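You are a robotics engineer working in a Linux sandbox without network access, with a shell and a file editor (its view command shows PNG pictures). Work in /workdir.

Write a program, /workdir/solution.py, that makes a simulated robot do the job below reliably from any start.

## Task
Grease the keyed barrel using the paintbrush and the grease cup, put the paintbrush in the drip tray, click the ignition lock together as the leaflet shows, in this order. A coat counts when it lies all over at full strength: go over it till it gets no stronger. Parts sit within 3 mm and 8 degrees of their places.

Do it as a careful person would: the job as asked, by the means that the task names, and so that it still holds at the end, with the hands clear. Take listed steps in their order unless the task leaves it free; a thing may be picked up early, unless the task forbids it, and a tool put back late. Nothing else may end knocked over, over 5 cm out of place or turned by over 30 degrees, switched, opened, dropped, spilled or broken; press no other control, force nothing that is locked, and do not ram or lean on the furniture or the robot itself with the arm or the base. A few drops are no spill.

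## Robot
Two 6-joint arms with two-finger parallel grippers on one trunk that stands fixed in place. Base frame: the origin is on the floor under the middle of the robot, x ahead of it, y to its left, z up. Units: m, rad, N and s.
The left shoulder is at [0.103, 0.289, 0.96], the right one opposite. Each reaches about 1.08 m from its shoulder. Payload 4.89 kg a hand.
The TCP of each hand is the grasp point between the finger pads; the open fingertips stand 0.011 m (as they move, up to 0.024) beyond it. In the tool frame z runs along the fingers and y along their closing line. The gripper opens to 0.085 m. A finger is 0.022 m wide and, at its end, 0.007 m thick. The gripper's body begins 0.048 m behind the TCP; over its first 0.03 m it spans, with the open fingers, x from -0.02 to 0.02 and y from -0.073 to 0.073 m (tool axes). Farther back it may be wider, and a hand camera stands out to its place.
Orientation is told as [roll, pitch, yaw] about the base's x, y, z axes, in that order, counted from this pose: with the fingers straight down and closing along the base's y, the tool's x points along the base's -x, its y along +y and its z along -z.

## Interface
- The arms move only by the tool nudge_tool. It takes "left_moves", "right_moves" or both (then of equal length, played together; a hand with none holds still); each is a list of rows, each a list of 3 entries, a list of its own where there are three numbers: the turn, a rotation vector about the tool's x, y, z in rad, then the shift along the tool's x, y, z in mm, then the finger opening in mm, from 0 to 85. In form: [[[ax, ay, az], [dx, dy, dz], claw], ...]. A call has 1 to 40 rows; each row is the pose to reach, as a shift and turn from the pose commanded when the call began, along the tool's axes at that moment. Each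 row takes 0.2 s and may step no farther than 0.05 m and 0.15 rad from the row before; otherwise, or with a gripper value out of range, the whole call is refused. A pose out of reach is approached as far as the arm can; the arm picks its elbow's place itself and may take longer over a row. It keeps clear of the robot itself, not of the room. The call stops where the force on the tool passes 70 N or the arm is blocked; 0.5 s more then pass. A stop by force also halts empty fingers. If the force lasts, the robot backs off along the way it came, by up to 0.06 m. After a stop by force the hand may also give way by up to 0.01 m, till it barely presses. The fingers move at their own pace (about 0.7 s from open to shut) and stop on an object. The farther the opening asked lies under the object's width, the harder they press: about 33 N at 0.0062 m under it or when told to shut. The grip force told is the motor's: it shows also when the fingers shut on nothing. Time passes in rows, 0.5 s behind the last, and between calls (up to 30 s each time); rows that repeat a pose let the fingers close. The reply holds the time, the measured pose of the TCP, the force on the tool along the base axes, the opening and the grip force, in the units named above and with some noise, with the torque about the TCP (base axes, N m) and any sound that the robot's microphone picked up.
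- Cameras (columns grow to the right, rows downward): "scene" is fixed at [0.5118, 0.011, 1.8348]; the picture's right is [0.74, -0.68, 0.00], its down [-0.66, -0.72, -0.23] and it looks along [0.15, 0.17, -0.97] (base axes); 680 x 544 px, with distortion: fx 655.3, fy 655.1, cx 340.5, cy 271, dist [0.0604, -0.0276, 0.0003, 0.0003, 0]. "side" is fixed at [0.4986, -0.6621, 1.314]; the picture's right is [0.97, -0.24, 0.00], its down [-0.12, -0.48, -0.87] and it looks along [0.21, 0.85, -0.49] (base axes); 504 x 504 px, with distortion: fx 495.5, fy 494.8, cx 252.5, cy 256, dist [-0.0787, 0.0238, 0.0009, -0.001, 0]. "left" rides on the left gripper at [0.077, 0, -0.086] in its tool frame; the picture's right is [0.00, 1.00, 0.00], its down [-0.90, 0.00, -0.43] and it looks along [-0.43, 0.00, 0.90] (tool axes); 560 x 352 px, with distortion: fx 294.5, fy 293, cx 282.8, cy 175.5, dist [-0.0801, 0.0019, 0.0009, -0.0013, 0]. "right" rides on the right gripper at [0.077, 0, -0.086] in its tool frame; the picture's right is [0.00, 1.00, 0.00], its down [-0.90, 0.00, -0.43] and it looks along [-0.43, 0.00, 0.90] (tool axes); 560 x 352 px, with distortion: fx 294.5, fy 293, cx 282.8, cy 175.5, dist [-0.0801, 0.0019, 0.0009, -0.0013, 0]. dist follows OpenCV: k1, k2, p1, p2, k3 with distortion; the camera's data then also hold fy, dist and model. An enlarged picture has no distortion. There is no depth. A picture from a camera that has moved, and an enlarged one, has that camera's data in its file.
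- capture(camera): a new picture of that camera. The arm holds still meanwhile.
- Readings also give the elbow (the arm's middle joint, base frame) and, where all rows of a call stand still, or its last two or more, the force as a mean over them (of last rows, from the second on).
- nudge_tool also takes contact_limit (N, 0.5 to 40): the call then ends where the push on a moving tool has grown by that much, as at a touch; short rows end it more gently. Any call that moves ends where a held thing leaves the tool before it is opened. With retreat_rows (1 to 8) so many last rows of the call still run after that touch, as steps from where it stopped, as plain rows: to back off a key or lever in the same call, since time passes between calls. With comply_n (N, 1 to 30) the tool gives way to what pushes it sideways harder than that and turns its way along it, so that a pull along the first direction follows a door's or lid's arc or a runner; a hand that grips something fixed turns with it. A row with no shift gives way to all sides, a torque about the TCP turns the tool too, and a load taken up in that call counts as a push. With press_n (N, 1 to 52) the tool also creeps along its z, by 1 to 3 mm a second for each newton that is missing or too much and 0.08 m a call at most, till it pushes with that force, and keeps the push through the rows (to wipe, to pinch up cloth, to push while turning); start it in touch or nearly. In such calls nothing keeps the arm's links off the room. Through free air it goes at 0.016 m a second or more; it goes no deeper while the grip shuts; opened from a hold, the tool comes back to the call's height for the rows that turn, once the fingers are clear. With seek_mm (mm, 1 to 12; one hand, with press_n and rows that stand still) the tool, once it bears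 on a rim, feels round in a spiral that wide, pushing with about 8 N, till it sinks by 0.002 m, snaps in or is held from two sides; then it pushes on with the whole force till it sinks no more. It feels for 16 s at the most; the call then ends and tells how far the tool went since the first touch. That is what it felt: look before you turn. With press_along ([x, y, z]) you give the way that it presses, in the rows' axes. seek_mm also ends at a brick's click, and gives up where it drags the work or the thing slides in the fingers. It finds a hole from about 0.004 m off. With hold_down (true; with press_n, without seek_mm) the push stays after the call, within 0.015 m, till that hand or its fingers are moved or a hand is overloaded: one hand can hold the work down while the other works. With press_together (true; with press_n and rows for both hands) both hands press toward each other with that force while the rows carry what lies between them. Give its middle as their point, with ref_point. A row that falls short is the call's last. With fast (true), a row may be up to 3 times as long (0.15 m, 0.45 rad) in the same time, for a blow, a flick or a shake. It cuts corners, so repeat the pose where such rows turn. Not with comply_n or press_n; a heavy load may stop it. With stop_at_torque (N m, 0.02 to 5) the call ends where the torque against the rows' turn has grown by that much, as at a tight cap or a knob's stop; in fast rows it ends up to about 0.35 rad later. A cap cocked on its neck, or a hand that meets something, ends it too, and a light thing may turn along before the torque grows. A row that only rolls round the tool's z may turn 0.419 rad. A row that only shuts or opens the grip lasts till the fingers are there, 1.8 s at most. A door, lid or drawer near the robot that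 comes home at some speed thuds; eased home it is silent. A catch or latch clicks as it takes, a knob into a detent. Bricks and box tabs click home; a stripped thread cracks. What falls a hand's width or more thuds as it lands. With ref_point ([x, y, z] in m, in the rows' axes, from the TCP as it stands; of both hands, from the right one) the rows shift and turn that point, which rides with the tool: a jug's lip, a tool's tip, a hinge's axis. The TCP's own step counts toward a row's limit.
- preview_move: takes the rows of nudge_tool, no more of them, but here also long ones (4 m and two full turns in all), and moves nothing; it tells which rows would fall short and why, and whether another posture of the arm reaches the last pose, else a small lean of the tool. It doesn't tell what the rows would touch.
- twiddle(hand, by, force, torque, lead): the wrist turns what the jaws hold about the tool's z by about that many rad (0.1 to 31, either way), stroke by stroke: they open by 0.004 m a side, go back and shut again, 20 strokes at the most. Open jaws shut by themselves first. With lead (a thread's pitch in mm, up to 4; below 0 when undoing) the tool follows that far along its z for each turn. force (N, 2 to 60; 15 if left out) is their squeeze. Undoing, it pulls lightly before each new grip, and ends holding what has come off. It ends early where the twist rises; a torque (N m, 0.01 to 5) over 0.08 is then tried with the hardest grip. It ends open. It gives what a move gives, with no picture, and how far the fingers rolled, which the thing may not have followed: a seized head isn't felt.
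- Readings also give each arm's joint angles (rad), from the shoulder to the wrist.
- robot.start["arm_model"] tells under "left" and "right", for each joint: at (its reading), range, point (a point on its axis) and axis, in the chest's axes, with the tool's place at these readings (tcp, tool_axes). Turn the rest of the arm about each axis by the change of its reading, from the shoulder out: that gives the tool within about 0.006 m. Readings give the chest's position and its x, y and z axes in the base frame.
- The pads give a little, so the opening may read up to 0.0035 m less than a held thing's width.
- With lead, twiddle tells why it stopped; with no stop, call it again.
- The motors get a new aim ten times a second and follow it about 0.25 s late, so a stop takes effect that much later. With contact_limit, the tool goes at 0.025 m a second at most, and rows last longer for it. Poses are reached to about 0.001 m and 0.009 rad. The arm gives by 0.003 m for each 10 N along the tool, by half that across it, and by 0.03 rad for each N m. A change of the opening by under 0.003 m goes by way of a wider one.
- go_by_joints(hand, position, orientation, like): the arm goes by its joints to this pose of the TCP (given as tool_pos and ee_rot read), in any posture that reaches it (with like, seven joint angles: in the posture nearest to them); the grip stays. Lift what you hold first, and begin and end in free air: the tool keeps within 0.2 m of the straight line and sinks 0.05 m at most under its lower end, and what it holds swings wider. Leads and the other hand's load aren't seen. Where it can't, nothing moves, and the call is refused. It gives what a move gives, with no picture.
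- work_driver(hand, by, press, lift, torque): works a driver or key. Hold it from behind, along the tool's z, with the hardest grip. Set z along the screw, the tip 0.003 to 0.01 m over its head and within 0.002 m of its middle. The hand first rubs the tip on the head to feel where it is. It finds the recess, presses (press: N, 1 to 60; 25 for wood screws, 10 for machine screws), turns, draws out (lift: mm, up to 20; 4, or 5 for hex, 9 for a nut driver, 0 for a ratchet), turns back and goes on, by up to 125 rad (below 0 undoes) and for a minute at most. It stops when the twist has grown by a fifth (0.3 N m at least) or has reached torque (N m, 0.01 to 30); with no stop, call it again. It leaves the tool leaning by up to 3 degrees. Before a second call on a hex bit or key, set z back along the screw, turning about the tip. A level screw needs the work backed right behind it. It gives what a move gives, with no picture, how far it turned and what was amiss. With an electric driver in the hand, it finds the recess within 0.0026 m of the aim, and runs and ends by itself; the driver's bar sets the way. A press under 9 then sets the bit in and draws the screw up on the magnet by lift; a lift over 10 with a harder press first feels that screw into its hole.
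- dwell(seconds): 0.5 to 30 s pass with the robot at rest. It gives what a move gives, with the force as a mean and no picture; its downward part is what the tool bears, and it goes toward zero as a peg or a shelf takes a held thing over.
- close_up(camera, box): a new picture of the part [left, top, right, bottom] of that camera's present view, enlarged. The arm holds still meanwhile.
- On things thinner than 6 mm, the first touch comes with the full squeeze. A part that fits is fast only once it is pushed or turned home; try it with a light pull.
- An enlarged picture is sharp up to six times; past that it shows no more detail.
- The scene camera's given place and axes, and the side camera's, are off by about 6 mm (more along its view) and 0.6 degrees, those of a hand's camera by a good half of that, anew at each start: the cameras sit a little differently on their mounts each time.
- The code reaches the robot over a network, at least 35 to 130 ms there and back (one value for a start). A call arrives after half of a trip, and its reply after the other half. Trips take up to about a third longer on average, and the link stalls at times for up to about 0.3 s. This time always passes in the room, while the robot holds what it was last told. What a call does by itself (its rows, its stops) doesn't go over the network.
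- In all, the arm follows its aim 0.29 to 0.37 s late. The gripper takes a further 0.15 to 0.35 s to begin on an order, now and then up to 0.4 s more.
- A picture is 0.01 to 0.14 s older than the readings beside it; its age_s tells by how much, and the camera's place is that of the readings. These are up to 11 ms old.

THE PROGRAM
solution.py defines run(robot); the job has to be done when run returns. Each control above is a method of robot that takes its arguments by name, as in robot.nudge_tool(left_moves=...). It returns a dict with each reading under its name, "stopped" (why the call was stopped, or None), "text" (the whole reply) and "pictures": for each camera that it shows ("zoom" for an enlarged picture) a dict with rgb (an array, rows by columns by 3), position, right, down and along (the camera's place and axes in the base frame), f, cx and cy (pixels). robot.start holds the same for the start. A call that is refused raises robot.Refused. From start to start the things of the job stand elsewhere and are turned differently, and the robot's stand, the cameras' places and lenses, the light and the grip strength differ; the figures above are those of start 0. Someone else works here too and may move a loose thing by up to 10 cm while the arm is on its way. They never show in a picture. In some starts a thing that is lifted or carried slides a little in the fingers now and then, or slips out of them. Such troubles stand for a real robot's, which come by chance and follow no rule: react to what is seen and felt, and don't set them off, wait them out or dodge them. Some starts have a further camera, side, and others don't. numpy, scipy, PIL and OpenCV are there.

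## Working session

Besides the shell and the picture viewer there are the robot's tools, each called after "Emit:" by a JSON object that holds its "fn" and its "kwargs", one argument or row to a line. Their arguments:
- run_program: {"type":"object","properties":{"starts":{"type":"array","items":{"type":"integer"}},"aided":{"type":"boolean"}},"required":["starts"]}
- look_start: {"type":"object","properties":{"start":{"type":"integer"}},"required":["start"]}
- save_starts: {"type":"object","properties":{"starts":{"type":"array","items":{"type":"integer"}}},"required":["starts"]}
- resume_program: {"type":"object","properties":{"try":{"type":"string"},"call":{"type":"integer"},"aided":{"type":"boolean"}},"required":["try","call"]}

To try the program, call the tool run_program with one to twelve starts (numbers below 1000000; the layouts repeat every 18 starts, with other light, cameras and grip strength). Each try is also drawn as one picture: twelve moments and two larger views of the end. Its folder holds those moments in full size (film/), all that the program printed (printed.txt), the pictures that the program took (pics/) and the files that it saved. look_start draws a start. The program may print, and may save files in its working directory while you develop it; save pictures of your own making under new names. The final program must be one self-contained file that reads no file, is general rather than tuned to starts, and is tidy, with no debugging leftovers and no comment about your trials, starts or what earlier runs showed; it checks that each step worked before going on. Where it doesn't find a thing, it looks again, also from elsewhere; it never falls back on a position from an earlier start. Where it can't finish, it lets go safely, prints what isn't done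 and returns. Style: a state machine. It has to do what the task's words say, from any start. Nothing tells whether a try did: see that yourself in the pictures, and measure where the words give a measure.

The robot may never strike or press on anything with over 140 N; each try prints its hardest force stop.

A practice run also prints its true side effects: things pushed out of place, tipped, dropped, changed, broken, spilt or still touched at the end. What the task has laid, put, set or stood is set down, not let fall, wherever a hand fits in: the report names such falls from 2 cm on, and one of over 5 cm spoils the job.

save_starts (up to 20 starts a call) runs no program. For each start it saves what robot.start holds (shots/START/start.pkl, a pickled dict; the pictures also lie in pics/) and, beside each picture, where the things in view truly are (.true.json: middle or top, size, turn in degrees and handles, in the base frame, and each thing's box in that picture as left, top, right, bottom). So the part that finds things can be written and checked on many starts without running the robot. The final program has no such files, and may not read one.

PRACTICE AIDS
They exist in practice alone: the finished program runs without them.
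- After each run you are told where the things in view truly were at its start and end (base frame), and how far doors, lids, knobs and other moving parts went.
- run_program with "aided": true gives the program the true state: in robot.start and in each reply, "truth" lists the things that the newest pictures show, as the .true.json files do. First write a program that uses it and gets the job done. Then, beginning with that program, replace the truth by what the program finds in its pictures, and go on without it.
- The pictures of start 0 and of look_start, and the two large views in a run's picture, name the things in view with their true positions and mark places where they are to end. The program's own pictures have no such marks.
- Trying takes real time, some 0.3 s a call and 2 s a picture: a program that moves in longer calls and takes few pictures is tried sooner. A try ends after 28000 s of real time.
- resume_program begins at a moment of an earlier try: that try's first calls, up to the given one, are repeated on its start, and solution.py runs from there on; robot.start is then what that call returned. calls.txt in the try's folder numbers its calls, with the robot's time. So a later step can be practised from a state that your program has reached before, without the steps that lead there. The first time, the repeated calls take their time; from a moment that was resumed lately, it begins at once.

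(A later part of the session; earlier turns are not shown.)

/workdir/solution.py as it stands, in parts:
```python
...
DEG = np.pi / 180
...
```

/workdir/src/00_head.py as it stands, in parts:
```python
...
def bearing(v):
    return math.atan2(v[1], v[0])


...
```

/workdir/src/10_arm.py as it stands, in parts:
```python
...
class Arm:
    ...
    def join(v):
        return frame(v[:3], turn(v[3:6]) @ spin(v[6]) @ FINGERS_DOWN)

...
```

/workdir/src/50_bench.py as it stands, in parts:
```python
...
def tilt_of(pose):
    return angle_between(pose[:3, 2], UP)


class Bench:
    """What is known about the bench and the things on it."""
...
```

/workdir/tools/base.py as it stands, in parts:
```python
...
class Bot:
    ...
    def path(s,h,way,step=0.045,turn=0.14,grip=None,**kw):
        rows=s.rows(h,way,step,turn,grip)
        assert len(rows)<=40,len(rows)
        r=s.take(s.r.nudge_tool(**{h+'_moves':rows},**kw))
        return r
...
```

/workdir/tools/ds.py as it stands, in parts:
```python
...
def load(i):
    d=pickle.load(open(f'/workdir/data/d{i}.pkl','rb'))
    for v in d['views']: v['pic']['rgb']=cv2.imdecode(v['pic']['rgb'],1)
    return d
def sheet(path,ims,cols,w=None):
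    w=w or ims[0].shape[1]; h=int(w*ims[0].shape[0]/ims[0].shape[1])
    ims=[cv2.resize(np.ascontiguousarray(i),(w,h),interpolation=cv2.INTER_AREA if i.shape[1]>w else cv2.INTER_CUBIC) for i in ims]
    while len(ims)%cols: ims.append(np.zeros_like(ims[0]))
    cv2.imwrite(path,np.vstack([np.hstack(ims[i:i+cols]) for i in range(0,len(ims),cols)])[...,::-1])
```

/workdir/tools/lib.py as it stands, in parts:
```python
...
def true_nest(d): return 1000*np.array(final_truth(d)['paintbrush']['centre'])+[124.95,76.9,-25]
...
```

```bash
cd /workdir; cat src/45_rig.py src/50_bench.py src/55_plan.py
```

```text
class Camera:
    """A fixed camera or a hand's camera, used through enlarged pictures."""

    def __init__(self, rig, name, arm=None):
        self.rig, self.name, self.arm = rig, name, arm
        self.lens = rig.robot.start["pictures"][name]
        self.mount = inverse(self.carrier) @ camera_pose(self.lens)

    @property
    def carrier(self):
        return self.arm.pose if self.arm else np.eye(4)

    def hand_pose(self, point, distance, axes):
        """The hand pose with these axes that has the point straight ahead of the camera."""
        return frame(point - axes @ carry(self.mount, [0, 0, distance]), axes)

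    def look(self, point, half):
        """A view of what lies within half of the point."""
        local = carry(inverse(self.carrier @ self.mount), point)
        flat = local[:2] / max(local[2], 1.0)
        k1, k2 = self.lens.get("dist", (0, 0))[:2]
        r2 = min(flat @ flat, 1.2)
        middle = [self.lens["cx"], self.lens["cy"]] + self.lens["f"] * flat * (1 + k1 * r2 + k2 * r2 ** 2)
        size = np.array(self.lens["rgb"].shape[1::-1])
        extent = np.clip(half * self.lens["f"] / max(local[2], 1.0) / size[1], 1 / 12, 1 / 2) * size
        middle = np.clip(middle, extent, size - extent)
        box = [int(round(v)) for v in np.r_[middle - extent, middle + extent]]
        picture = self.rig.call("close_up", camera=self.name, box=box)["pictures"]["zoom"]
        return View(picture, self.carrier @ self.mount, norm(local))


class Rig:
    """The robot with its newest readings, its arms and its cameras."""

    def __init__(self, robot):
        self.robot, self.readings = robot, dict(robot.start)
        self.left, self.right = Arm(self, "left"), Arm(self, "right")
        self.arms = (self.left, self.right)
        for arm in self.arms:
            arm.camera = Camera(self, arm.side, arm)
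        self.scene = Camera(self, "scene")

    def other(self, arm):
        return self.left if arm is self.right else self.right

    def call(self, name, **arguments):
        try:
            reply = getattr(self.robot, name)(**arguments)
        except self.robot.Refused as refusal:
            raise Trouble(f"{name} was refused: {refusal}") from refusal
        self.readings.update(reply)
        return reply

    def check_loads(self):
        for arm in self.arms:
            if arm.load and arm.opening < 0.5 * arm.load.width:
                thing, arm.load = arm.load.thing, None
                raise Trouble(f"the {thing.name} slipped out of the {arm.side} hand")


# ---------------------------------------------------------------- the bench

BENCH_HEIGHT = 740.0
WORK_AREA = np.array([[-215.0, -255.0], [195.0, 420.0]])
FAR = 12.0


def gaps(points, obstacles):
    """The least distance, up to FAR, from the points to each obstacle."""
    found = []
    for shape, pose in obstacles:
        local = (points - pose[:3, 3]) @ pose[:3, :3]
        near = local[np.all((local > shape.low - FAR) & (local < shape.high + FAR), axis=1)]
        found.append(min(FAR, shape.distance(near).min()) if len(near) else FAR)
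    return np.array(found or [FAR])


def tilt_of(pose):
    return angle_between(pose[:3, 2], UP)


class Bench:
    """What is known about the bench and the things on it."""

    def __init__(self):
        self.nest = None
        self.parts = lock_parts()
        self.barrel = self.parts[-1]
        self.cup, self.tray, self.brush = grease_kit()
        self.things = [self.cup, self.tray, self.brush, *self.parts]
        self.fitted = []

    def at(self, x, y, z=0.0):
        return carry(self.nest, (x, y, z))

    def grid(self, low, high, pitch):
        return np.array([self.at(x, y) for x in np.arange(low[0], high[0], pitch)
                         for y in np.arange(low[1], high[1], pitch)])

    def fixtures(self):
        return [(shape, self.nest) for shape in (TABLE, *FIXTURES)]

    def loose(self, *without):
        return [thing for thing in self.things if thing.pose is not None and thing not in without]

    def obstacles(self, *without):
        keep_out = [(BACKDROP, self.nest @ BACKDROP_AT), (NEXT_STATION, self.nest)]
        return self.fixtures() + keep_out + [(thing.shape, thing.pose) for thing in self.loose(*without)]

    def screens(self, point, *without):
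        """What stands near enough to the point to hide something there."""
        return [(thing.shape, thing.pose) for thing in self.loose(self.tray, *without)
                if norm(thing.middle - point) < thing.shape.radius + 45]

    def rested(self, thing, pose, way):
        """The pose moved along the upward way till the thing just lies on what is under it."""
        supports = self.fixtures() + [(t.shape, t.pose) for t in (self.tray,) if t.pose is not None and t is not thing]
        points, pose = thing.shape.samples[:, :3], shifted(pose, 24 * way / way[2])
        for _ in range(8):
            pose = shifted(pose, -way * gaps(carry(pose, points), supports).min())
        return pose

    def bench_tint(self, view):
        return np.median(tint(view.colours(self.grid((-200, 40), (-90, 400), 6))), axis=0)

    def likeness(self, view, thing):
        """How like the thing's colour each pixel is; nothing counts beyond the work area or on other things."""
        off = (tint(cv2.GaussianBlur(view.rgb, (0, 0), 1)) - self.bench_tint(view) - thing.colour) / thing.spread
        (x0, y0), (x1, y1) = WORK_AREA
        areas = [([self.at(x0, y0), self.at(x1, y0), self.at(x1, y1), self.at(x0, y1)], 1.0),
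                 ([self.at(85, 300), self.at(x1, 300), self.at(x1, y1), self.at(85, y1)], 0.3)]
        areas += [(carry(other.pose, other.shape.samples[:, :3]), 0.3) for other in self.loose(thing, self.tray)]
        mask = np.zeros(view.rgb.shape[:2], np.float32)
        for points, value in areas:
            cv2.fillConvexPoly(mask, cv2.convexHull(view.project(points).astype(np.int32)), value)
        return (mask / (1 + np.sum(off ** 2, axis=2) ** 2)).astype(np.float32)

    def scan(self, view, thing, tilts):
        """Where the thing may be in a view of the whole work area, the likeliest first."""
        shape, likeness, tried = thing.shape, self.likeness(view, thing), []
        size = np.ptp(WORK_AREA, axis=0)
        cell = size / ((3, 4) if shape.high[2] < 60 and shape.radius < 100 else (1, 1))
        for attitude in thing.attitudes(tilts, 90 * DEG):
            lift = 4 - ((shape.body - shape.middle) @ attitude[2]).min()
            for x, y in itertools.product(*(np.arange(*span) for span in zip(WORK_AREA[0] + cell / 2, WORK_AREA[1], cell))):
                guess = thing.placed(self.at(x, y, lift), attitude)
                tried.append(view.search(shape, guess, max(cell) / 2, 2.0, likeness))
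        spots = []
        for pose, _ in sorted(tried, key=lambda entry: -entry[1]):
            near = sum(norm(carry(pose, shape.middle) - carry(spot, shape.middle)) < 20 for spot in spots)
            if near < 2 and len(spots) < 10:
                spots.append(pose)
        found = []
        for pose in spots:
            pose = self.rested(thing, pose, unit(view.eye - carry(pose, shape.middle)))
            prior = stiffness(4, 0.2 if thing in self.parts else 0.003, 0.2, height=1)
            pose = fit(shape, pose, [view], prior, shape.pitch * np.array([3, 2.3, 1.5, 1]))[0]
            found.append(view.search(shape, pose, 0, likeness=likeness))
        return sorted(found, key=lambda entry: -entry[1])

    def free_spots(self, thing, count=3):
        """Flat places, well apart, where the thing can stand clear of the others and of the nest."""
        spots = []
        others = np.vstack([carry(other.pose, other.shape.samples[::4, :3]) for other in self.loose(thing)])
        rim = np.array([(thing.shape.radius + 4) * level(angle) for angle in ANY_YAW] + [np.zeros(3)])
        for point in self.grid((-160, 40), (70, 330), 15):
            heights = [gaps([place + 10 * UP], self.fixtures()).min() for place in point + rim[::3]]
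            if np.ptp(heights) < 0.5:
                room = min(np.linalg.norm((others - point)[:, :2], axis=1).min(), norm(point - self.at(0, 0)) - 35)
                spots.append((min(room, 95) - 0.08 * norm(point - self.at(-60, 80)), point + (10 - heights[0]) * UP))
        chosen = []
        for _, point in sorted(spots, key=lambda entry: -entry[0]):
            if len(chosen) < count and all(norm(point - other) > 55 for other in chosen):
                chosen.append(point)
        return chosen


# ---------------------------------------------------------------- planning grasps

PLAY = 8.0          # the fingers open by this much more than the width that they are to hold
HOVER = 42.0        # the hand waits this far above its grasp
MOST_LEAN = 66 * DEG
LEANS = DEG * np.array([0, 7, -7, 15, -15] + [sign * a for a in range(25, 125, 10) for sign in (1, -1)])


@dataclass
class Stance:
    """A hand's pose on a grip, in the thing's frame and before its yaw about the thing's axis."""
    grip: Grip
    lean: float
    pose: np.ndarray
    cost: float


@dataclass
class Plan:
    arm: Arm
    width: float
    grasp: np.ndarray   # the hand's pose at the thing
    goal: np.ndarray    # the thing's pose when it is put down
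    cost: float


def stances(grips, leans):
    """The stances in which the pads cover enough of the grip, the firmest first."""
    found = []
    for grip, lean, share, depth in itertools.product(grips, leans, (0.2, 0.5, 0.8), (2, 4, 6.5, 10)):
        axes = FINGERS_DOWN @ turn([0, lean, 0])
        tips = UP * (grip.low + share * (grip.high - grip.low)) + depth * axes[:, 2]
        on_pad = (np.outer(np.arange(grip.low + 0.25, grip.high, 0.5), UP) - tips) @ axes
        covered = 0.5 * np.sum((np.abs(on_pad[:, 0]) < 10) & (on_pad[:, 2] < -0.7))
        if covered >= 4:
            cost = grip.cost + 0.8 * abs(math.sin(lean)) + max(0, 14 - covered) / 5 + max(0, 5 - depth) * abs(lean) / 4
            found.append(Stance(grip, lean, frame(tips - tip_length(grip.width) * axes[:, 2], axes), cost))
    return sorted(found, key=lambda stance: stance.cost)


@lru_cache(maxsize=None)
def hand_points(width):
    """Points on a hand that is about to close on this width."""
    shut = hand_shape(width).samples[:, :3]
    return np.vstack([hand_shape(width + PLAY).samples[::2, :3], shut[shut[:, 2] > 18]])


def way_out(hand):
    """The steepest way up along the faces of the pads."""
    return unit(UP - hand[:3, 1] * hand[2, 1])


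def arm_points(arm, hand, points):
    """Points of the hand and its load, and the sides of the wrist that face the bench and the leaflet."""
    joints = arm.joints(hand)
    return np.vstack([carry(hand, points), joints - 62 * UP, joints + 62 * unit((1, 0, -0.6))])


def strain(arm, hand, width, obstacles):
    """How awkward a hand pose is to reach and how tight it is there; infinite if it will not do."""
    if -hand[2, 2] < math.cos(MOST_LEAN):
        return np.inf
    hover = shifted(hand, HOVER * way_out(hand))
    spare, roll = min(arm.spare(hand), arm.spare(hover)), abs(arm.roll(hand))
    if spare < REACH_SPARE or roll > ROLL_RANGE - 10 * DEG:
        return np.inf
    points = arm_points(arm, hand, hand_points(width))
    clear = gaps(points, obstacles)
    if clear.min() < 0.8 or gaps(points + 16 * way_out(hand), obstacles).min() < 0.8:
        return np.inf
    return 3 * np.sum(np.maximum(0, 1 - clear / 6) ** 2) + max(0, 25 - spare) / 25 + 0.08 * roll + 1 + hand[2, 2]


def landing(arm, seat, width, goals, obstacles):
    """The least awkward hand pose that brings a thing, seated so in the hand, to one of the goals."""
    best, unseat = (np.inf, None), inverse(seat)
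    for cost, goal in goals:
        if cost < best[0] - 0.3:
            hand = goal @ unseat
            best = min(best, (cost + strain(arm, hand, width, obstacles), hand), key=lambda entry: entry[0])
    return best


def plan_move(thing, goals, any_yaw, choices, arms, obstacles):
    """The best way to take the thing to one of the goals, which are pairs of cost and pose; or None."""
    best = None
    for stance in choices:
        if best and stance.cost > best.cost - 0.2:
            break
        width, landings = stance.grip.width, {}
        for arm, yaw in itertools.product(arms, stance.grip.yaws):
            hold, key = frame(R=spin(yaw)) @ stance.pose, (arm, None if any_yaw else yaw)
            grasp = thing.pose @ hold
            floor = stance.cost + (landings[key][0] if key in landings else 0)
            if floor >= (best.cost if best else np.inf):
                continue
            cost = stance.cost + strain(arm, grasp, width, obstacles)
            if cost == np.inf or thing.shape.distance(carry(hold, hand_shape(width + 4).samples[:, :3])).min() < 1:
                continue
            if key not in landings:
                landings[key] = landing(arm, inverse(hold), width, goals, obstacles)
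            cost += landings[key][0]
            if cost < (best.cost if best else np.inf):
                best = Plan(arm, width, grasp, landings[key][1] @ inverse(hold), cost)
    return best


class Planner:
    """Chooses the goals for a thing and finds the grasp that takes it there."""

    def __init__(self, bench, arms):
        self.bench, self.arms = bench, arms

    def seat_goals(self, part):
        yaws = np.arange(0, 359 * DEG, part.period) if part.period else ANY_YAW
        return [(0.0, self.bench.nest @ frame(part.seat * UP, spin(yaw))) for yaw in yaws]

    def spot_goals(self, part, attitude=np.eye(3)):
        lift = -(part.shape.samples[:, :3] @ attitude[2]).min()
        return [(0.3 * rank, frame(spot + lift * UP, spin(yaw) @ attitude))
                for rank, spot in enumerate(self.bench.free_spots(part)) for yaw in ANY_YAW[::2]]

    def to_seat(self, part, *without):
        goals = self.seat_goals(part)
        loose = [(other.shape, other.pose) for other in self.bench.loose(part, *self.bench.fitted, *without)]
        if gaps(carry(goals[0][1], part.shape.samples[:, :3]), loose).min() < 4:
            return None
        return plan_move(part, goals, not part.period, stances(part.grips, LEANS[:7]), self.arms,
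                         self.bench.obstacles(part, *without))

    def to_spot(self, part, *without):
        """To a free place, upright if that can be done at once and else on its side."""
        choices, obstacles = stances(part.grips, LEANS), self.bench.obstacles(part, *without)
        plan = plan_move(part, self.spot_goals(part), True, choices, self.arms, obstacles)
        if plan is None and tilt_of(part.pose) > 50 * DEG:
            axis = part.pose[:3, 2]
            sides = [axis] if abs(axis[2]) < 0.7 else [part.pose[:3, 0], part.pose[:3, 1]]
            for side in sides:
                lying = swing(axis, level(bearing(side))) @ part.pose[:3, :3]
                plan = plan or plan_move(part, self.spot_goals(part, lying), False, choices, self.arms, obstacles)
        return plan

    def in_the_way(self, part, planner):
        """A loose part near this one or near the nest without which the planner finds a way; or None."""
        def distance(other):
            return min(norm(other.middle - part.middle), norm(other.middle - self.bench.at(0, 0)))

        others = sorted((p for p in self.bench.loose(part, *self.bench.fitted) if p in self.bench.parts), key=distance)
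        others = [other for other in others if distance(other) < 100]
        for count in range(1, len(others) + 1):
            if planner(part, *others[:count]):
                return others[count - 1]
        return None
```

```bash
cd /workdir; cat tools/lib.py tools/ds.py tools/dev.py tools/mont.py; cat tmp/t16.py; cat tmp/t14.py; cat tmp/t13.py
```

```text
import glob,sys,time
for _f in sorted(glob.glob('/workdir/src/*.py')): exec(compile(open(_f).read(),_f,'exec'))
from ds import *
np.set_printoptions(precision=2,suppress=True,linewidth=170)
def overlay(view,shape,pose,im=None,col=(255,0,0),scale=2,screens=()):
    if im is None: im=cv2.resize(view.rgb.astype(np.uint8),None,fx=scale,fy=scale,interpolation=cv2.INTER_CUBIC)
    p,a=view.edges(shape,pose,screens)
    for u in (view.project(p)+.5)*scale-.5: cv2.circle(im,(int(u[0]*8),int(u[1]*8)),8,col,-1,cv2.LINE_AA,3)
    return im
def told_mount(d,s):
    st=d['start']; R=Rotation.from_euler('xyz',st[s+'_ee_rot']).as_matrix()@FINGERS_DOWN
    return inverse(frame(1000*np.array(st[s+'_tool_pos']),R))@camera_pose(st['pictures'][s])
def truth0(d): return {t['name']:t for t in d['start']['truth']}
def calib(d,s):
    vs=[v for v in d['views'] if v['cam']==s and v['tag']=='nest']; m0=told_mount(d,s)
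    views=[View(v['pic'],v['tool']@m0,215) for v in vs]
    b=1000*np.array(vs[0]['truth']['paintbrush']['centre'])
    g=frame(b+[124,78,-25])
    m,n,q=calibrate(views,m0,g)
    for v in views: v.pose=v.pose@inverse(m0)@m
    return m,n,q,views,m0,b
def groups(shape):
    out=[]
    for kind,ps in (('S',shape.solids),('H',shape.hollows),('M',shape.marks)):
        for k,p in enumerate(ps):
            if isinstance(p,Round):
                for z in sorted({p.low,p.high}): out.append(('c',f'{kind}{k} r{p.radius_at(z):.1f} z{z} at{p.at}',p,z))
                if kind=='S': out.append(('f',f'{kind}{k} flank r{p.radius}',p,None))
            else:
                cs=np.unique(np.array(list(itertools.product(*p.limits.T)),float),axis=0)
                for a,b in itertools.combinations(cs,2):
                    if np.count_nonzero(a-b)==1:
                        ax=int(np.nonzero(a-b)[0][0]); out.append(('l',f'{kind}{k} '+' '.join(f"{'xyz'[j]}={a[j]}" for j in range(3) if j!=ax),a,ax))
    return out
def dims(shape,items,reach=1.0):
    """items: (view,pose). regress the displacement of every edge"""
    P,A,O,W=[],[],[],[]
    for v,pose in items:
        p,a,o,w=v.match(shape,pose,reach); P.append(carry(inverse(pose),p)); A.append(a@pose[:3,:3]); O.append(o); W.append(w)
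    P,A,O,W=map(np.concatenate,(P,A,O,W))
    for kind,name,p,e in groups(shape):
        if kind in 'cf':
            rad=P[:,:2]-p.at; r=np.linalg.norm(rad,axis=1); ar=np.sum(A[:,:2]*rad,1)/np.maximum(r,1e-6)
            if kind=='c': m=(abs(r-p.radius_at(e))<.01)&(abs(P[:,2]-e)<.01); J=np.c_[ar,A[:,2]]; lab='dr dz'
            else: m=(abs(r-p.radius_at(P[:,2]))<.01)&(P[:,2]>p.low+.05)&(P[:,2]<p.high-.05); J=ar[:,None]; lab='dr'
        else:
            o=[j for j in range(3) if j!=e]; m=np.all(abs(P[:,o]-p[o])<.01,axis=1); J=A[:,o]; lab=' '.join('d'+'xyz'[j] for j in o)
        if m.sum()<30: continue
        x=solve(J[m],O[m],W[m],.3,np.eye(J.shape[1])*.5,np.zeros(J.shape[1])); res=O[m]-J[m]@x
        print(f'{name:36s} n={m.sum():6d} w={W[m].mean():.2f} {lab}={x} inl={np.sum(W[m]*(abs(res)<.25))/W[m].sum():.2f}')
import os
SH={'switch base':'BASE','contact rotor':'ROTOR','detent ring':'RING','ignition housing':'HOUSING','face cap':'CAP','keyed barrel':'BARREL'}
def mounts(i,d):
    f=f'/workdir/data/cal{i}.pkl'
    if not os.path.exists(f):
        out={}
        for s in('left','right'):
            m,n,q,views,m0,b=calib(d,s); out[s]=(m,n,m0)
        pickle.dump(out,open(f,'wb'))
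    return pickle.load(open(f,'rb'))
def hand_views(i,d,tag,dist=210):
    c=mounts(i,d)
    return [View(v['pic'],v['tool']@c[v['cam']][0],dist) for v in d['views'] if v['tag']==tag and v['cam']!='scene']
def final_truth(d): return d['views'][-1]['truth']
def true_pose(t):
    n=t['name']; c=1000*np.array(t['centre']); y=t['yaw']*DEG; h=1000*t['size'][2]
    y+={'switch base':np.pi/2,'ignition housing':np.pi/2,'keyed barrel':np.pi/2}.get(n,0)
    if n=='switch base': c=c+level(y)*7.4
    return frame(c-UP*h/2,spin(y))
def crop(im,view,pt,half,scale=2):
    u=(view.project(pt)*scale).astype(int); h=int(half*scale*view.f/norm(pt-view.eye))
    return cv2.resize(cv2.getRectSubPix(im,(2*h,2*h),(float(u[0]),float(u[1]))),(440,440),interpolation=cv2.INTER_AREA)
def true_nest(d): return 1000*np.array(final_truth(d)['paintbrush']['centre'])+[124.95,76.9,-25]
def tiles(d): return [View(v['pic'],camera_pose(v['pic']),1100) for v in d['views'] if v['tag']=='tile']
import pickle,cv2,numpy as np
def load(i):
    d=pickle.load(open(f'/workdir/data/d{i}.pkl','rb'))
    for v in d['views']: v['pic']['rgb']=cv2.imdecode(v['pic']['rgb'],1)
    return d
def sheet(path,ims,cols,w=None):
    w=w or ims[0].shape[1]; h=int(w*ims[0].shape[0]/ims[0].shape[1])
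    ims=[cv2.resize(np.ascontiguousarray(i),(w,h),interpolation=cv2.INTER_AREA if i.shape[1]>w else cv2.INTER_CUBIC) for i in ims]
    while len(ims)%cols: ims.append(np.zeros_like(ims[0]))
    cv2.imwrite(path,np.vstack([np.hstack(ims[i:i+cols]) for i in range(0,len(ims),cols)])[...,::-1])
import pickle,re
np.set_printoptions(precision=2,suppress=True,linewidth=170)
ARM_MODEL={'left': {'at': [0.35535, -0.02932, 0.0, 1.40708, 1.37794, 1.5708, 0.35517], 'range': [[-2.96706, 2.96706], [-1.65806, 1.95477], [0.0, 0.0], [0.03491, 2.86234], [-1.15192, 4.76475], [-2.96706, 2.96706], [-3.05433, 3.05433]], 'point': [[0.06, 0.42, 0.0], [0.012, 0.2906, 0.0], [0.012, 0.2906, 0.0], [0.0459, 0.4178, 0.4248], [0.4066, 0.2839, 0.5], [0.3624, 0.1648, 0.5], [0.4561, 0.13, 0.4]], 'axis': [[0.0, 0.0, -1.0], [0.348, 0.9375, 0.0], [0.0, 0.0, 0.0], [0.348, 0.9375, 0.0], [-0.348, -0.9375, 0.0], [0.9375, -0.348, 0.0], [0.0001, 0.0001, 1.0]], 'slides': [False, False, False, False, False, False, False], 'tcp': [0.4561, 0.13, 0.2579], 'tool_axes': [[-1.0, 0.0002, 0.0001], [0.0002, 1.0, -0.0001], [-0.0001, -0.0001, -1.0]]}, 'right': {'at': [-0.0384, 0.07732, 0.0, 1.52734, 1.60466, 1.5708, -0.03822], 'range': [[-2.96706, 2.96706], [-1.65806, 1.95477], [0.0, 0.0], [0.03491, 2.86234], [-1.15192, 4.76475], [-2.96706, 2.96706], [-3.05433, 3.05433]], 'point': [[0.06, -0.42, 0.0], [0.0653, -0.2821, 0.0], [0.0653, -0.2821, 0.0], [0.0931, -0.4143, 0.4237], [0.4846, -0.4293, 0.4105], [0.4894, -0.3024, 0.4105], [0.5894, -0.3063, 0.3105]], 'axis': [[0.0, 0.0, 1.0], [0.0384, 0.9993, 0.0], [0.0, 0.0, 0.0], [0.0384, 0.9993, 0.0], [-0.0384, -0.9993, 0.0], [-0.9993, 0.0384, 0.0], [0.0, -0.0001, -1.0]], 'slides': [False, False, False, False, False, False, False], 'tcp': [0.5894, -0.3063, 0.1684], 'tool_axes': [[-1.0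, 0.0002, 0.0], [0.0002, 1.0, -0.0001], [0.0, -0.0001, -1.0]]}}
class DevRig(Rig):
    def __init__(s,robot):
        s.truth={t['name']:t for t in robot.start.get('truth') or []}
        if 'scene' not in (robot.start.get('pictures') or {}):
            P={}
            for c in('left','right','scene'):
                r=robot.capture(camera=c); P.update(r['pictures']); s.truth.update({t['name']:t for t in r.get('truth') or []})
            r=robot.dwell(seconds=.5); st=dict(robot.start); st.update(r); st['pictures']=P
            if 'arm_model' not in st: st['arm_model']=ARM_MODEL
            robot.start=st
        s.loud=False; Rig.__init__(s,robot)
    def call(s,name,**kw):
        r=Rig.call(s,name,**kw)
        for t in r.get('truth') or []: s.truth[t['name']]=t
        extra=[l for l in r['text'].split('\n') if l and not re.match(r'(left_|right_|chest|time|truth|picture|left joints|right joints)',l)]
        if name!='close_up' and (r['stopped'] or extra): print('   ',name,[e[:60] for e in extra])
        return r
    def say(s,tag,a=None):
        a=a or s.left
        print(f"{tag:14s} t={s.readings['time']:.1f} p={a.pose[:3,3]} F={a.force} M={a.reading('torque')} w={a.opening:.1f} g={float(a.reading('gripper_force')):.0f}")
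def true_pose(t):
    n=t['name']; c=1000*np.array(t['centre']); y=t['yaw']*DEG; h=1000*t['size'][2]
    y+={'switch base':np.pi/2,'ignition housing':np.pi/2,'keyed barrel':np.pi/2}.get(n,0)
    if n=='switch base': c=c+level(y)*7.4
    return frame(c-UP*h/2,spin(y))
SH={'switch base':BASE,'contact rotor':ROTOR,'detent ring':RING,'ignition housing':HOUSING,'face cap':CAP,'keyed barrel':BARREL}
def view_from(a,pt,dist,yaw,lean,half):
    hd=a.heading(pt)
    for l in np.arange(lean,70,4):
        T=a.camera.hand_pose(pt,dist,hand_axes(hd+yaw*DEG,l*DEG,bearing(pt-a.shoulder)))
        T=shifted(T,UP*max(0,870-T[2,3]))
        if a.reaches(T): break
    a.travel(T,870); a.play([a.aim]); return a.camera.look(pt,half)
def cal(rig,a,nest):
    vs=[view_from(a,nest+UP*10,215,y,l,62) for y,l in((-65,0),(0,28),(65,0))]
    m,n,q=calibrate(vs,a.camera.mount,frame(nest)); a.camera.mount=m
    print("cal",a.side,n[:3,3],q); return n

def tr(rig,name,cam=None):
    rig.scene.look(1000*np.array(rig.truth[name]['centre']),80) if cam is None else cam.look(1000*np.array(rig.truth[name]['centre']),60)
    t=rig.truth[name]; return f"{name}: c={t['centre']} yaw={t['yaw']} tilt={t['tilt']} z={t['foot_top_z']}"
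import sys
from PIL import Image, ImageDraw
def mont(files,out,cols=3,w=500,labels=True):
    ims=[Image.open(f).convert('RGB') for f in files]
    ims=[i.resize((w,int(i.height*w/i.width)),Image.LANCZOS) for i in ims]
    h=max(i.height for i in ims)
    rows=(len(ims)+cols-1)//cols
    M=Image.new('RGB',(cols*w,rows*h))
    for k,i in enumerate(ims):
        if labels: ImageDraw.Draw(i).text((3,3),'/'.join(files[k].split('/')[-3:]).replace('pics/',''),fill=(255,0,0))
        M.paste(i,((k%cols)*w,(k//cols)*h))
    M.save(out)
if __name__=='__main__':
    mont(sys.argv[4:],sys.argv[1],int(sys.argv[2]),int(sys.argv[3]))
import sys; sys.path.insert(0,'/workdir/tools')
from lib import *
class Rb:
    def __init__(s,st): s.start=st
def desc(p,th):
    if p is None: return 'none'
    h=inverse(th.pose)@p.grasp; tips=carry(h,[0,0,tip_length(p.width)]); H=p.goal@h
    return f"{p.arm.side[0]} c{p.cost:.1f} w{p.width:.0f} a{angle_between(h[:3,2],-UP)/DEG:.0f} z{tips[2]:.0f} src{angle_between(p.grasp[:3,2],-UP)/DEG:.0f} gt{tilt_of(p.goal)/DEG:.0f}"
for i in range(int(sys.argv[1]),18,2):
    d=pickle.load(open(f'data/d{i}.pkl','rb')); rig=Rig(Rb(d['start'])); b=Bench(); b.nest=frame(true_nest(d)); P=Planner(b,rig.arms)
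    for th,p in zip(b.things,pickle.load(open(f'data/scan{i}.pkl','rb'))): th.pose=p
    for th,p in zip(b.parts,pickle.load(open(f'data/close{i}.pkl','rb'))): th.pose=shifted(p,UP*.4)
    b.brush.pose=b.nest@BRUSH_ON_REST; t0=time.time(); line=f'{i:2d} '
    p=P.to_spot(b.barrel); line+='BARREL '+desc(p,b.barrel)+f' {(p.goal[:3,3]-b.nest[:3,3]).round()}'; b.barrel.pose=p.goal; b.brush.pose=None
    for th in b.parts:
        line+=f'\n    {th.name[-4:]} '
        for k in range(4):
            p=P.to_seat(th); line+=desc(p,th)
            if p: break
            o=P.in_the_way(th,P.to_seat) or th
            p=P.to_spot(o); line+=f' -> stage {o.name} '+desc(p,o)+' -> '
            if p is None: break
            o.pose=p.goal
        if p is None: break
        th.pose=p.goal; b.fitted.append(th)
    print(line.replace('\n   ',' |'),f'{time.time()-t0:.0f}s',flush=True)
import sys; sys.path.insert(0,'/workdir/tools')
from lib import *
for i in range(int(sys.argv[1]),18,2):
    d=load(i); b=Bench(); b.nest=frame(true_nest(d)); tr=final_truth(d); line=f'{i:2d} '
    for th in b.parts:
        t0=time.time(); t=tr[th.name]; c=1000*np.array(t['centre']); vs=hand_views(i,d,th.name); S=[]
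        for tilts in((0,25*DEG),(90*DEG,),(np.pi,)):
            S.append(recognise(th.shape,[th.placed(c+[2,-2,3],R) for R in th.attitudes(tilts,30*DEG)],vs,8,stiffness(4,.25,.25)))
        k=int(np.argmax([s.evidence for s in S])); s=S[k]; th.pose=s.pose
        line+=f"|{th.name[-4:]} "+','.join(f'{x.evidence:.0f}' for x in S)+f" s{s.score:.2f} t{tilt_of(s.pose)/DEG:.0f}/{t['tilt']}"+('!!' if abs(tilt_of(s.pose)/DEG-t['tilt'])>4 else '')+(f' {time.time()-t0:.1f}s' if i==0 else '')
    print(line,flush=True); pickle.dump([t.pose for t in b.parts],open(f'data/close{i}.pkl','wb'))
import sys; sys.path.insert(0,'/workdir/tools')
from lib import *
M=pickle.load(open('data/mosaics.pkl','rb')); R=[]
for i,(pic,pose,n,tr) in enumerate(M):
    if len(sys.argv)>1 and i%2!=int(sys.argv[1]): continue
    v=View(pic,pose,1100); b=Bench(); b.nest=n; line=f'{i:2d} '
    for th in b.things:
        t0=time.time(); C=b.scan(v,th); th.pose=C[0][0]; t=tr[th.name]; c=1000*np.array(t.get('centre') or t['top'])
        ok=[norm((carry(p,th.shape.middle)-c)[:2])<12 for p,_ in C]
        good=max([sc for (p,sc),o in zip(C,ok) if o]+[0]); bad=([(sc,carry(p,th.shape.middle)-n[:3,3]) for (p,sc),o in zip(C,ok) if not o]+[(0,[0,0])])[0]
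        line+=f"|{th.name[-4:]} {good:.2f}/{bad[0]:.2f} e{norm(th.middle-c):.0f} t{tilt_of(th.pose)/DEG:.0f}"+(f"!({bad[1][0]:.0f},{bad[1][1]:.0f})" if good<bad[0]*1.3 else '')+(f' {time.time()-t0:.1f}s' if i==0 else '')
    print(line,flush=True); pickle.dump([t.pose for t in b.things],open(f'data/scan{i}.pkl','wb'))
```

```bash
cd /workdir; cat tools/e6.py; cat tools/e5.py | head -120; cat tools/coat.py; ls runs | tail -30; ls start0 start0/pics
```

```text
def run(robot):
    rig=DevRig(robot); L,R=rig.left,rig.right; out=[]
    N=1000*np.array(rig.truth['paintbrush']['centre'])+[124.95,76.9,-25]
    show=np.array([560,100,950.]); PK=frame([400,-560,1020],hand_axes(-20*DEG))
    R.camera.mount=nudged(R.camera.told,np.array([-0.31325, -0.94156, -1.38891, 0.00036, 0.00141, -0.00101]))
    L.camera.mount=nudged(L.camera.told,np.array([-2.74191, 4.23272, 1.38547, -0.00337, -0.00106, 0.00232])); n=frame([766.24,-17.46,739.71])
    R.move(PK,fast=True)
    top=10
    for name,tipz,w,seat in(('detent ring',2,28,34),('ignition housing',28,25,26),('face cap',2.5,30,58),('keyed barrel',40,6.4,24)):
        sh=SH[name]
        for again in range(3):
            g=true_pose(rig.truth[name]); c=carry(g,(sh.low+sh.high)/2)
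            vs=[view_from(L,c,200,y,0,norm(sh.high-sh.low)*.6) for y in(-50,30)]
            g=true_pose(rig.truth[name]); p,q=fit(sh,g,vs,stiffness(3,.003,.1,1),(2,1.5,1,.8,.6,.6)); print(name,'fit',difference(p,g),q)
            yaw=bearing(p[:3,0])
            if name in('contact rotor','detent ring','face cap'): p=frame(p[:3,3]); yaw=0
            gy=yaw if abs(wrap(yaw))<np.pi/2+.3 or name=='switch base' else yaw+np.pi
            if name!='switch base': p=frame(p[:3,3],spin(gy))
            G=frame(p[:3,3]+UP*(tipz+tip_length(w)),hand_axes(gy)); L.jaw=w+14
            L.travel(shifted(G,UP*40),870); L.play([L.aim])
            L.camera.look(c,60)
            if norm(true_pose(rig.truth[name])[:3,3]-g[:3,3])<1: break
            print('moved')
        L.move(G,step=10); L.settle(G); L.set_jaw(0); rig.say('gripped'); H=inverse(L.pose)@p
        L.travel(frame(show+UP*(H[2,3]-sh.high[2]/2),hand_axes(-30*DEG)),900); L.play([L.aim])
        h=norm(sh.high-sh.low)*.55; R.move(R.camera.hand_pose(show,190,hand_axes(60*DEG,64.5*DEG,60*DEG)),fast=True); R.play([R.aim]*2)
        out.append((name,R.camera.look(show,h),L.pose@H))
        out.append((name,L.camera.look(carry(L.pose@H,[0,0,sh.high[2]/2]),h*1.2),L.pose@H))
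        ax=hand_axes(-30*DEG,55*DEG,240*DEG); L.move(frame(show-ax[:,2]*(H[2,3]-sh.high[2]/2),ax)); L.play([L.aim])
        out.append((name,R.camera.look(show,h),L.pose@H))
        R.move(PK,fast=True)
        goal=frame(np.r_[n[:2,3],N[2]+seat])@inverse(H)
        above=shifted(goal,UP*{'keyed barrel':50}.get(name,24))
        L.travel(above,900); L.settle(above); rig.say('above'); L.camera.look(N+UP*(seat+15),45)
        print('CALLS',name,'bottom z',(L.pose@H)[:3,3]-N)
        rig.loud=True
        L.move(shifted(L.aim,-UP*(above[2,3]-goal[2,3]+10)),step=2,contact_limit=4); rig.say('touch'); print('  bottom',(L.pose@H)[:3,3]-N)
        for f in(8,20):
            L.play([L.aim]*5,press_n=f); rig.say(f'press{f}'); print('  bottom',(L.pose@H)[:3,3]-N)
        L.set_jaw(w+10); rig.loud=False
        L.move(shifted(L.aim,UP*60),step=15); L.camera.look(N+UP*30,45); print('  truth',rig.truth[name])
    pickle.dump([(nm,dict(rgb=v.rgb.astype(np.uint8),f=v.f,cx=v.centre[0],cy=v.centre[1]),v.pose,p) for nm,v,p in out],open('out.pkl','wb'))
def run(robot):
    b=Bot(robot); h='right'
    b.move('left',[0.58,0.25,0.95],R0)
    Q=rz(D(90))@ry(D(-30))@R0
    g=np.array([0.641,0.045,0.765]); p=g-Q[:,2]*0.015
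    b.path(h,[(b.pose(h)[0]+[0,0,.05],Q),(p+[0,0,.1],Q)],grip=24)
    b.move(h,p,Q); b.move(h,p,Q); b.say('at',h)
    b.jaw(h,0); b.say('grip',h)
    p0,Q0=b.pose(h)
    tip=Q0.T@(np.array([0.641,0.1365,0.765])-p0); print('tip',tip.tolist())
    b.move(h,p+[0,0,.15],Q)
    fw=(Q.T@[0,1,0]).tolist()
    P=[0.58,0.12,0.95]
    def go(d,y=0.1115):
        z=b.truth['keyed barrel']['centre'][2]+0.0012-d/1000
        t=np.array([0.58,y,z])
        b.path(h,[(t-[0,.015,0]-Q@tip,Q),(t-Q@tip,Q)])
    def press(n=12):
        b.take(robot.nudge_tool(right_moves=[[[0,0,0],[0,0,0],0]]*n,press_n=1,press_along=fw,hold_down=True)); b.say('press',h)
    def turn(*ys):
        for y in ys: b.move('left',P,rz(D(y))@R0)
    def dip():
        Qd=rz(D(90))@ry(D(42))@R0
        b.move('left',[0.58,0.25,0.95])
        c=np.array([0.761,-0.115,0.83])
        b.path(h,[(c+[0,0,.06]-Qd@tip,Qd),(c-[0,0,.045]-Qd@tip,Qd)])
        b.move(h,c-[0,0,.06]-Qd@tip,Qd,step=.001,contact_limit=1.5); b.say('dip',h)
        b.path(h,[(c+[0,0,.06]-Qd@tip,Qd),(np.array([0.58,.09,.9])-Q@tip,Q)])
        b.move('left',P)
    dip(); peek(b,-35)
    turn(0); go(13); press(25); b.take(robot.dwell(seconds=5)); b.say('dw',h); peek(b,-35)
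    for k in range(3):
        turn(-45); go(13); press(); turn(45); b.say('turned',h); peek(b,-35)
    for k in range(3):
        turn(-45); go(13); press(); turn(45,-45,45); b.say('turned',h);peek(b,-35)
    turn(-45); go(21); press(); turn(45,-45,45); b.say('turned',h);peek(b,-35)
    dip()
    turn(-45); go(13); press(); turn(45,-45,45); b.say('turned',h);peek(b,-35)
    turn(-45); go(21); press(); turn(45,-45,45); b.say('turned',h);peek(b,-35)
    print(b.truth['paintbrush'])
from PIL import Image
import glob,sys,numpy as np
fs=sorted(glob.glob(sys.argv[1]+'/pics/*zoom.png'))[-int(sys.argv[2]):]
M=Image.new('RGB',(len(fs)*150,300))
for k,f in enumerate(fs):
    im=np.array(Image.open(f).convert('RGB')).astype(float)
    m=(im[...,2]-im[...,0]>50)&(im[...,1]-im[...,0]>30); m[:,:170]=0; m[:,390:]=0; m[:200]=0
    ys,xs=np.nonzero(m); x0,x1=np.percentile(xs,[0.5,99.5]); cx=(x0+x1)/2; s=(x1-x0)/15.2
    cy=np.median(ys[abs(xs-cx)<8])
    out=[]
    for d in 3.6+3.05*np.arange(7):
        y=int(cy-d*s*0.97); x=int(cx-0.5*s-d*.12)
        c=np.median(im[y-3:y+4,x-15:x+15].reshape(-1,3),0); out.append((c[0]-c[2])/c.sum()*300)
    print(f[-12:],np.round(out).astype(int))
    M.paste(Image.open(f).crop((int(cx)-75,int(cy)-270,int(cx)+75,int(cy)+30)),(150*k,0))
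M.save('tmp/m.png')
012_start0
013_start0
014_start0
015_start0
016_start0
016_start10
016_start5
017_start0
017_start1
017_start2
017_start3
017_start4
017_start5
017_start6
017_start7
017_start8
018_start10
018_start11
018_start12
018_start13
018_start14
018_start15
018_start16
018_start17
018_start9
019_start16
020_start16
021_start16
022_start16
023_start0
start0:
pics

start0/pics:
000_left.json
000_left.png
000_right.json
000_right.png
000_scene.json
000_scene.png
000_side.json
000_side.png
```

View /workdir/start0/pics/000_scene.png

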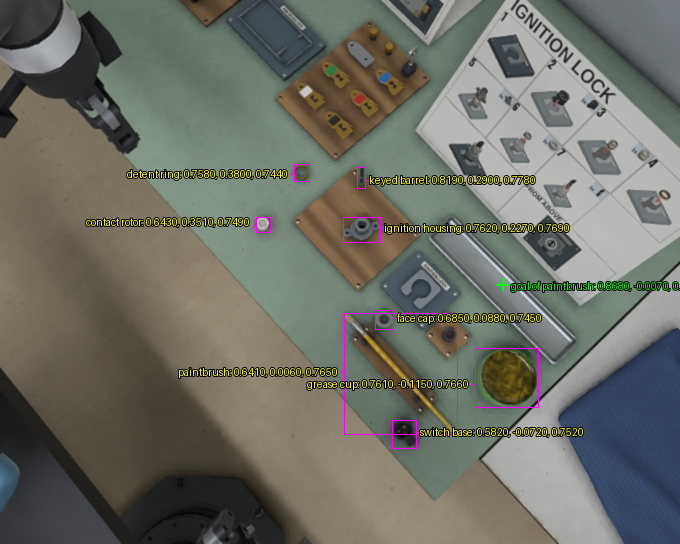

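```bash
cd /workdir; export OMP_NUM_THREADS=1; cat > tmp/t17.py <<'E'
import sys; sys.path.insert(0,'/workdir/tools')
from lib import *
M=pickle.load(open('data/mosaics.pkl','rb'))
ims=[]
for i in map(int,sys.argv[1:]):
    im=np.clip(M[i][0]['rgb'],0,255).astype(np.uint8).copy(); cv2.putText(im,str(i),(10,50),0,1.6,(255,0,0),3); ims.append(im)
sheet('tmp/m.png',ims,3,520)
for i in range(18):
    d=pickle.load(open(f'data/d{i}.pkl','rb')); n=true_nest(d); b=Bench()
    print(i,n[:2].round(),' | '.join(f"{t.name[-4:]} {(p[:3,3]-n).round().astype(int)} t{tilt_of(p)/DEG:.0f}"+(f"h{bearing(p[:3,2])/DEG:.0f}" if tilt_of(p)>.1 else '') for t,p in zip(b.parts,pickle.load(open(f'data/close{i}.pkl','rb')))))
E
python3 tmp/t17.py 3 5 6 9 11 14
```

```text
0 [766.  83.] base [-183 -147    0] t1 | otor [-123  268    0] t0 | ring [ -8 297  -1] t1 | sing [ -4 144   7] t0 |  cap [-81   5  -1] t2 | rrel [ 53 207   9] t0
1 [866.  33.] base [-10 171   7] t0 | otor [-66 -62  -1] t1 | ring [-19  48   9] t0 | sing [-134  240   -2] t0 |  cap [-39 284  -1] t0 | rrel [-144   86    0] t0
2 [816. -67.] base [-166  305   -1] t0 | otor [108 153   0] t0 | ring [ 49 286   6] t29h179 | sing [  7 192   7] t0 |  cap [-147  -98    6] t27h180 | rrel [-169  142    1] t1
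3 [816.  83.] base [-176 -109   -1] t1 | otor [  17 -130   13] t90h-98 | ring [-177  105   -1] t1 | sing [-157  223   -1] t1 |  cap [-53  23   5] t25h-179 | rrel [117 166  -1] t0
4 [766. -17.] base [-37 237   8] t0 | otor [-124  208   -1] t0 | ring [102 139  -1] t1 | sing [-172  143   -2] t0 |  cap [ 39 -29   9] t1 | rrel [146 205   0] t0
5 [766. -17.] base [-39 128   8] t1 | otor [ 26 -71  10] t90h-91 | ring [-170  101    1] t1 | sing [-147  284   -1] t0 |  cap [118 181   0] t0 | rrel [-39  14  26] t94h-9
6 [866.  33.] base [-170   65    0] t1 | otor [ 23 -79  11] t90h-3 | ring [-85  19   1] t1 | sing [ 16 142   8] t0 |  cap [-141  152    0] t1 | rrel [-196  -56    1] t0
7 [766.  33.] base [ 18 -48  10] t0 | otor [ 25 190   8] t0 | ring [-83  21   0] t0 | sing [118 135  -1] t0 |  cap [-116  152   -1] t2 | rrel [41 48 11] t1
8 [616.  33.] base [-60  66   8] t2 | otor [-162  176    0] t0 | ring [40 52  7] t30h58 | sing [-145  265   -1] t0 |  cap [ 17 -58   9] t5 | rrel [107 144   0] t1
9 [816. -17.] base [-135  230    0] t0 | otor [ 19 -69  10] t91h-83 | ring [-87 -11   0] t1 | sing [-182  104   -1] t0 |  cap [-46 253   3] t16h95 | rrel [ 67 190   8] t1
10 [866.  33.] base [-197   19   -1] t1 | otor [-130  203    0] t0 | ring [-69  40   0] t1 | sing [138 153  -1] t0 |  cap [ 11 -79   6] t25h0 | rrel [-113   82    0] t1
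11 [766.  33.] base [-43 316  -2] t0 | otor [134 140  -2] t1 | ring [-117  108   -1] t0 | sing [-77 -33  -2] t0 |  cap [-94 190   3] t16h-178 | rrel [40 33 16] t89h-16
12 [816. 133.] base [-164  286   -1] t0 | otor [-188  -62    0] t0 | ring [28 62  8] t6h92 | sing [118 125  -2] t0 |  cap [  8 306  -1] t0 | rrel [-166   93    1] t1
13 [816. -67.] base [-23 136   8] t0 | otor [-168   50   -1] t0 | ring [-18 319  -2] t1 | sing [-60   9   5] t20h-173 |  cap [-183  -53   -1] t1 | rrel [-129  207    1] t1
14 [866.  33.] base [-139  247   -1] t0 | otor [130 131  -1] t0 | ring [ 82 224   4] t18h1 | sing [  8 151   6] t0 |  cap [-131  134   -1] t1 | rrel [-187  152    0] t0
15 [716.  83.] base [-20 335   0] t0 | otor [-144  153    0] t0 | ring [  7 269   0] t1 | sing [129 172  -1] t0 |  cap [-34 178   8] t1 | rrel [-42  44  11] t0
16 [766. -17.] base [129 192  -1] t0 | otor [-128  136   -1] t0 | ring [-186   25   -1] t0 | sing [ 68 107   6] t0 |  cap [-178  123   -1] t2 | rrel [-180 -174    0] t1
17 [816.  83.] base [-164   99    0] t1 | otor [-132  216    0] t1 | ring [-94  31   0] t1 | sing [111 193   0] t0 |  cap [ -9 306   0] t2 | rrel [-59 -57   1] t0
```

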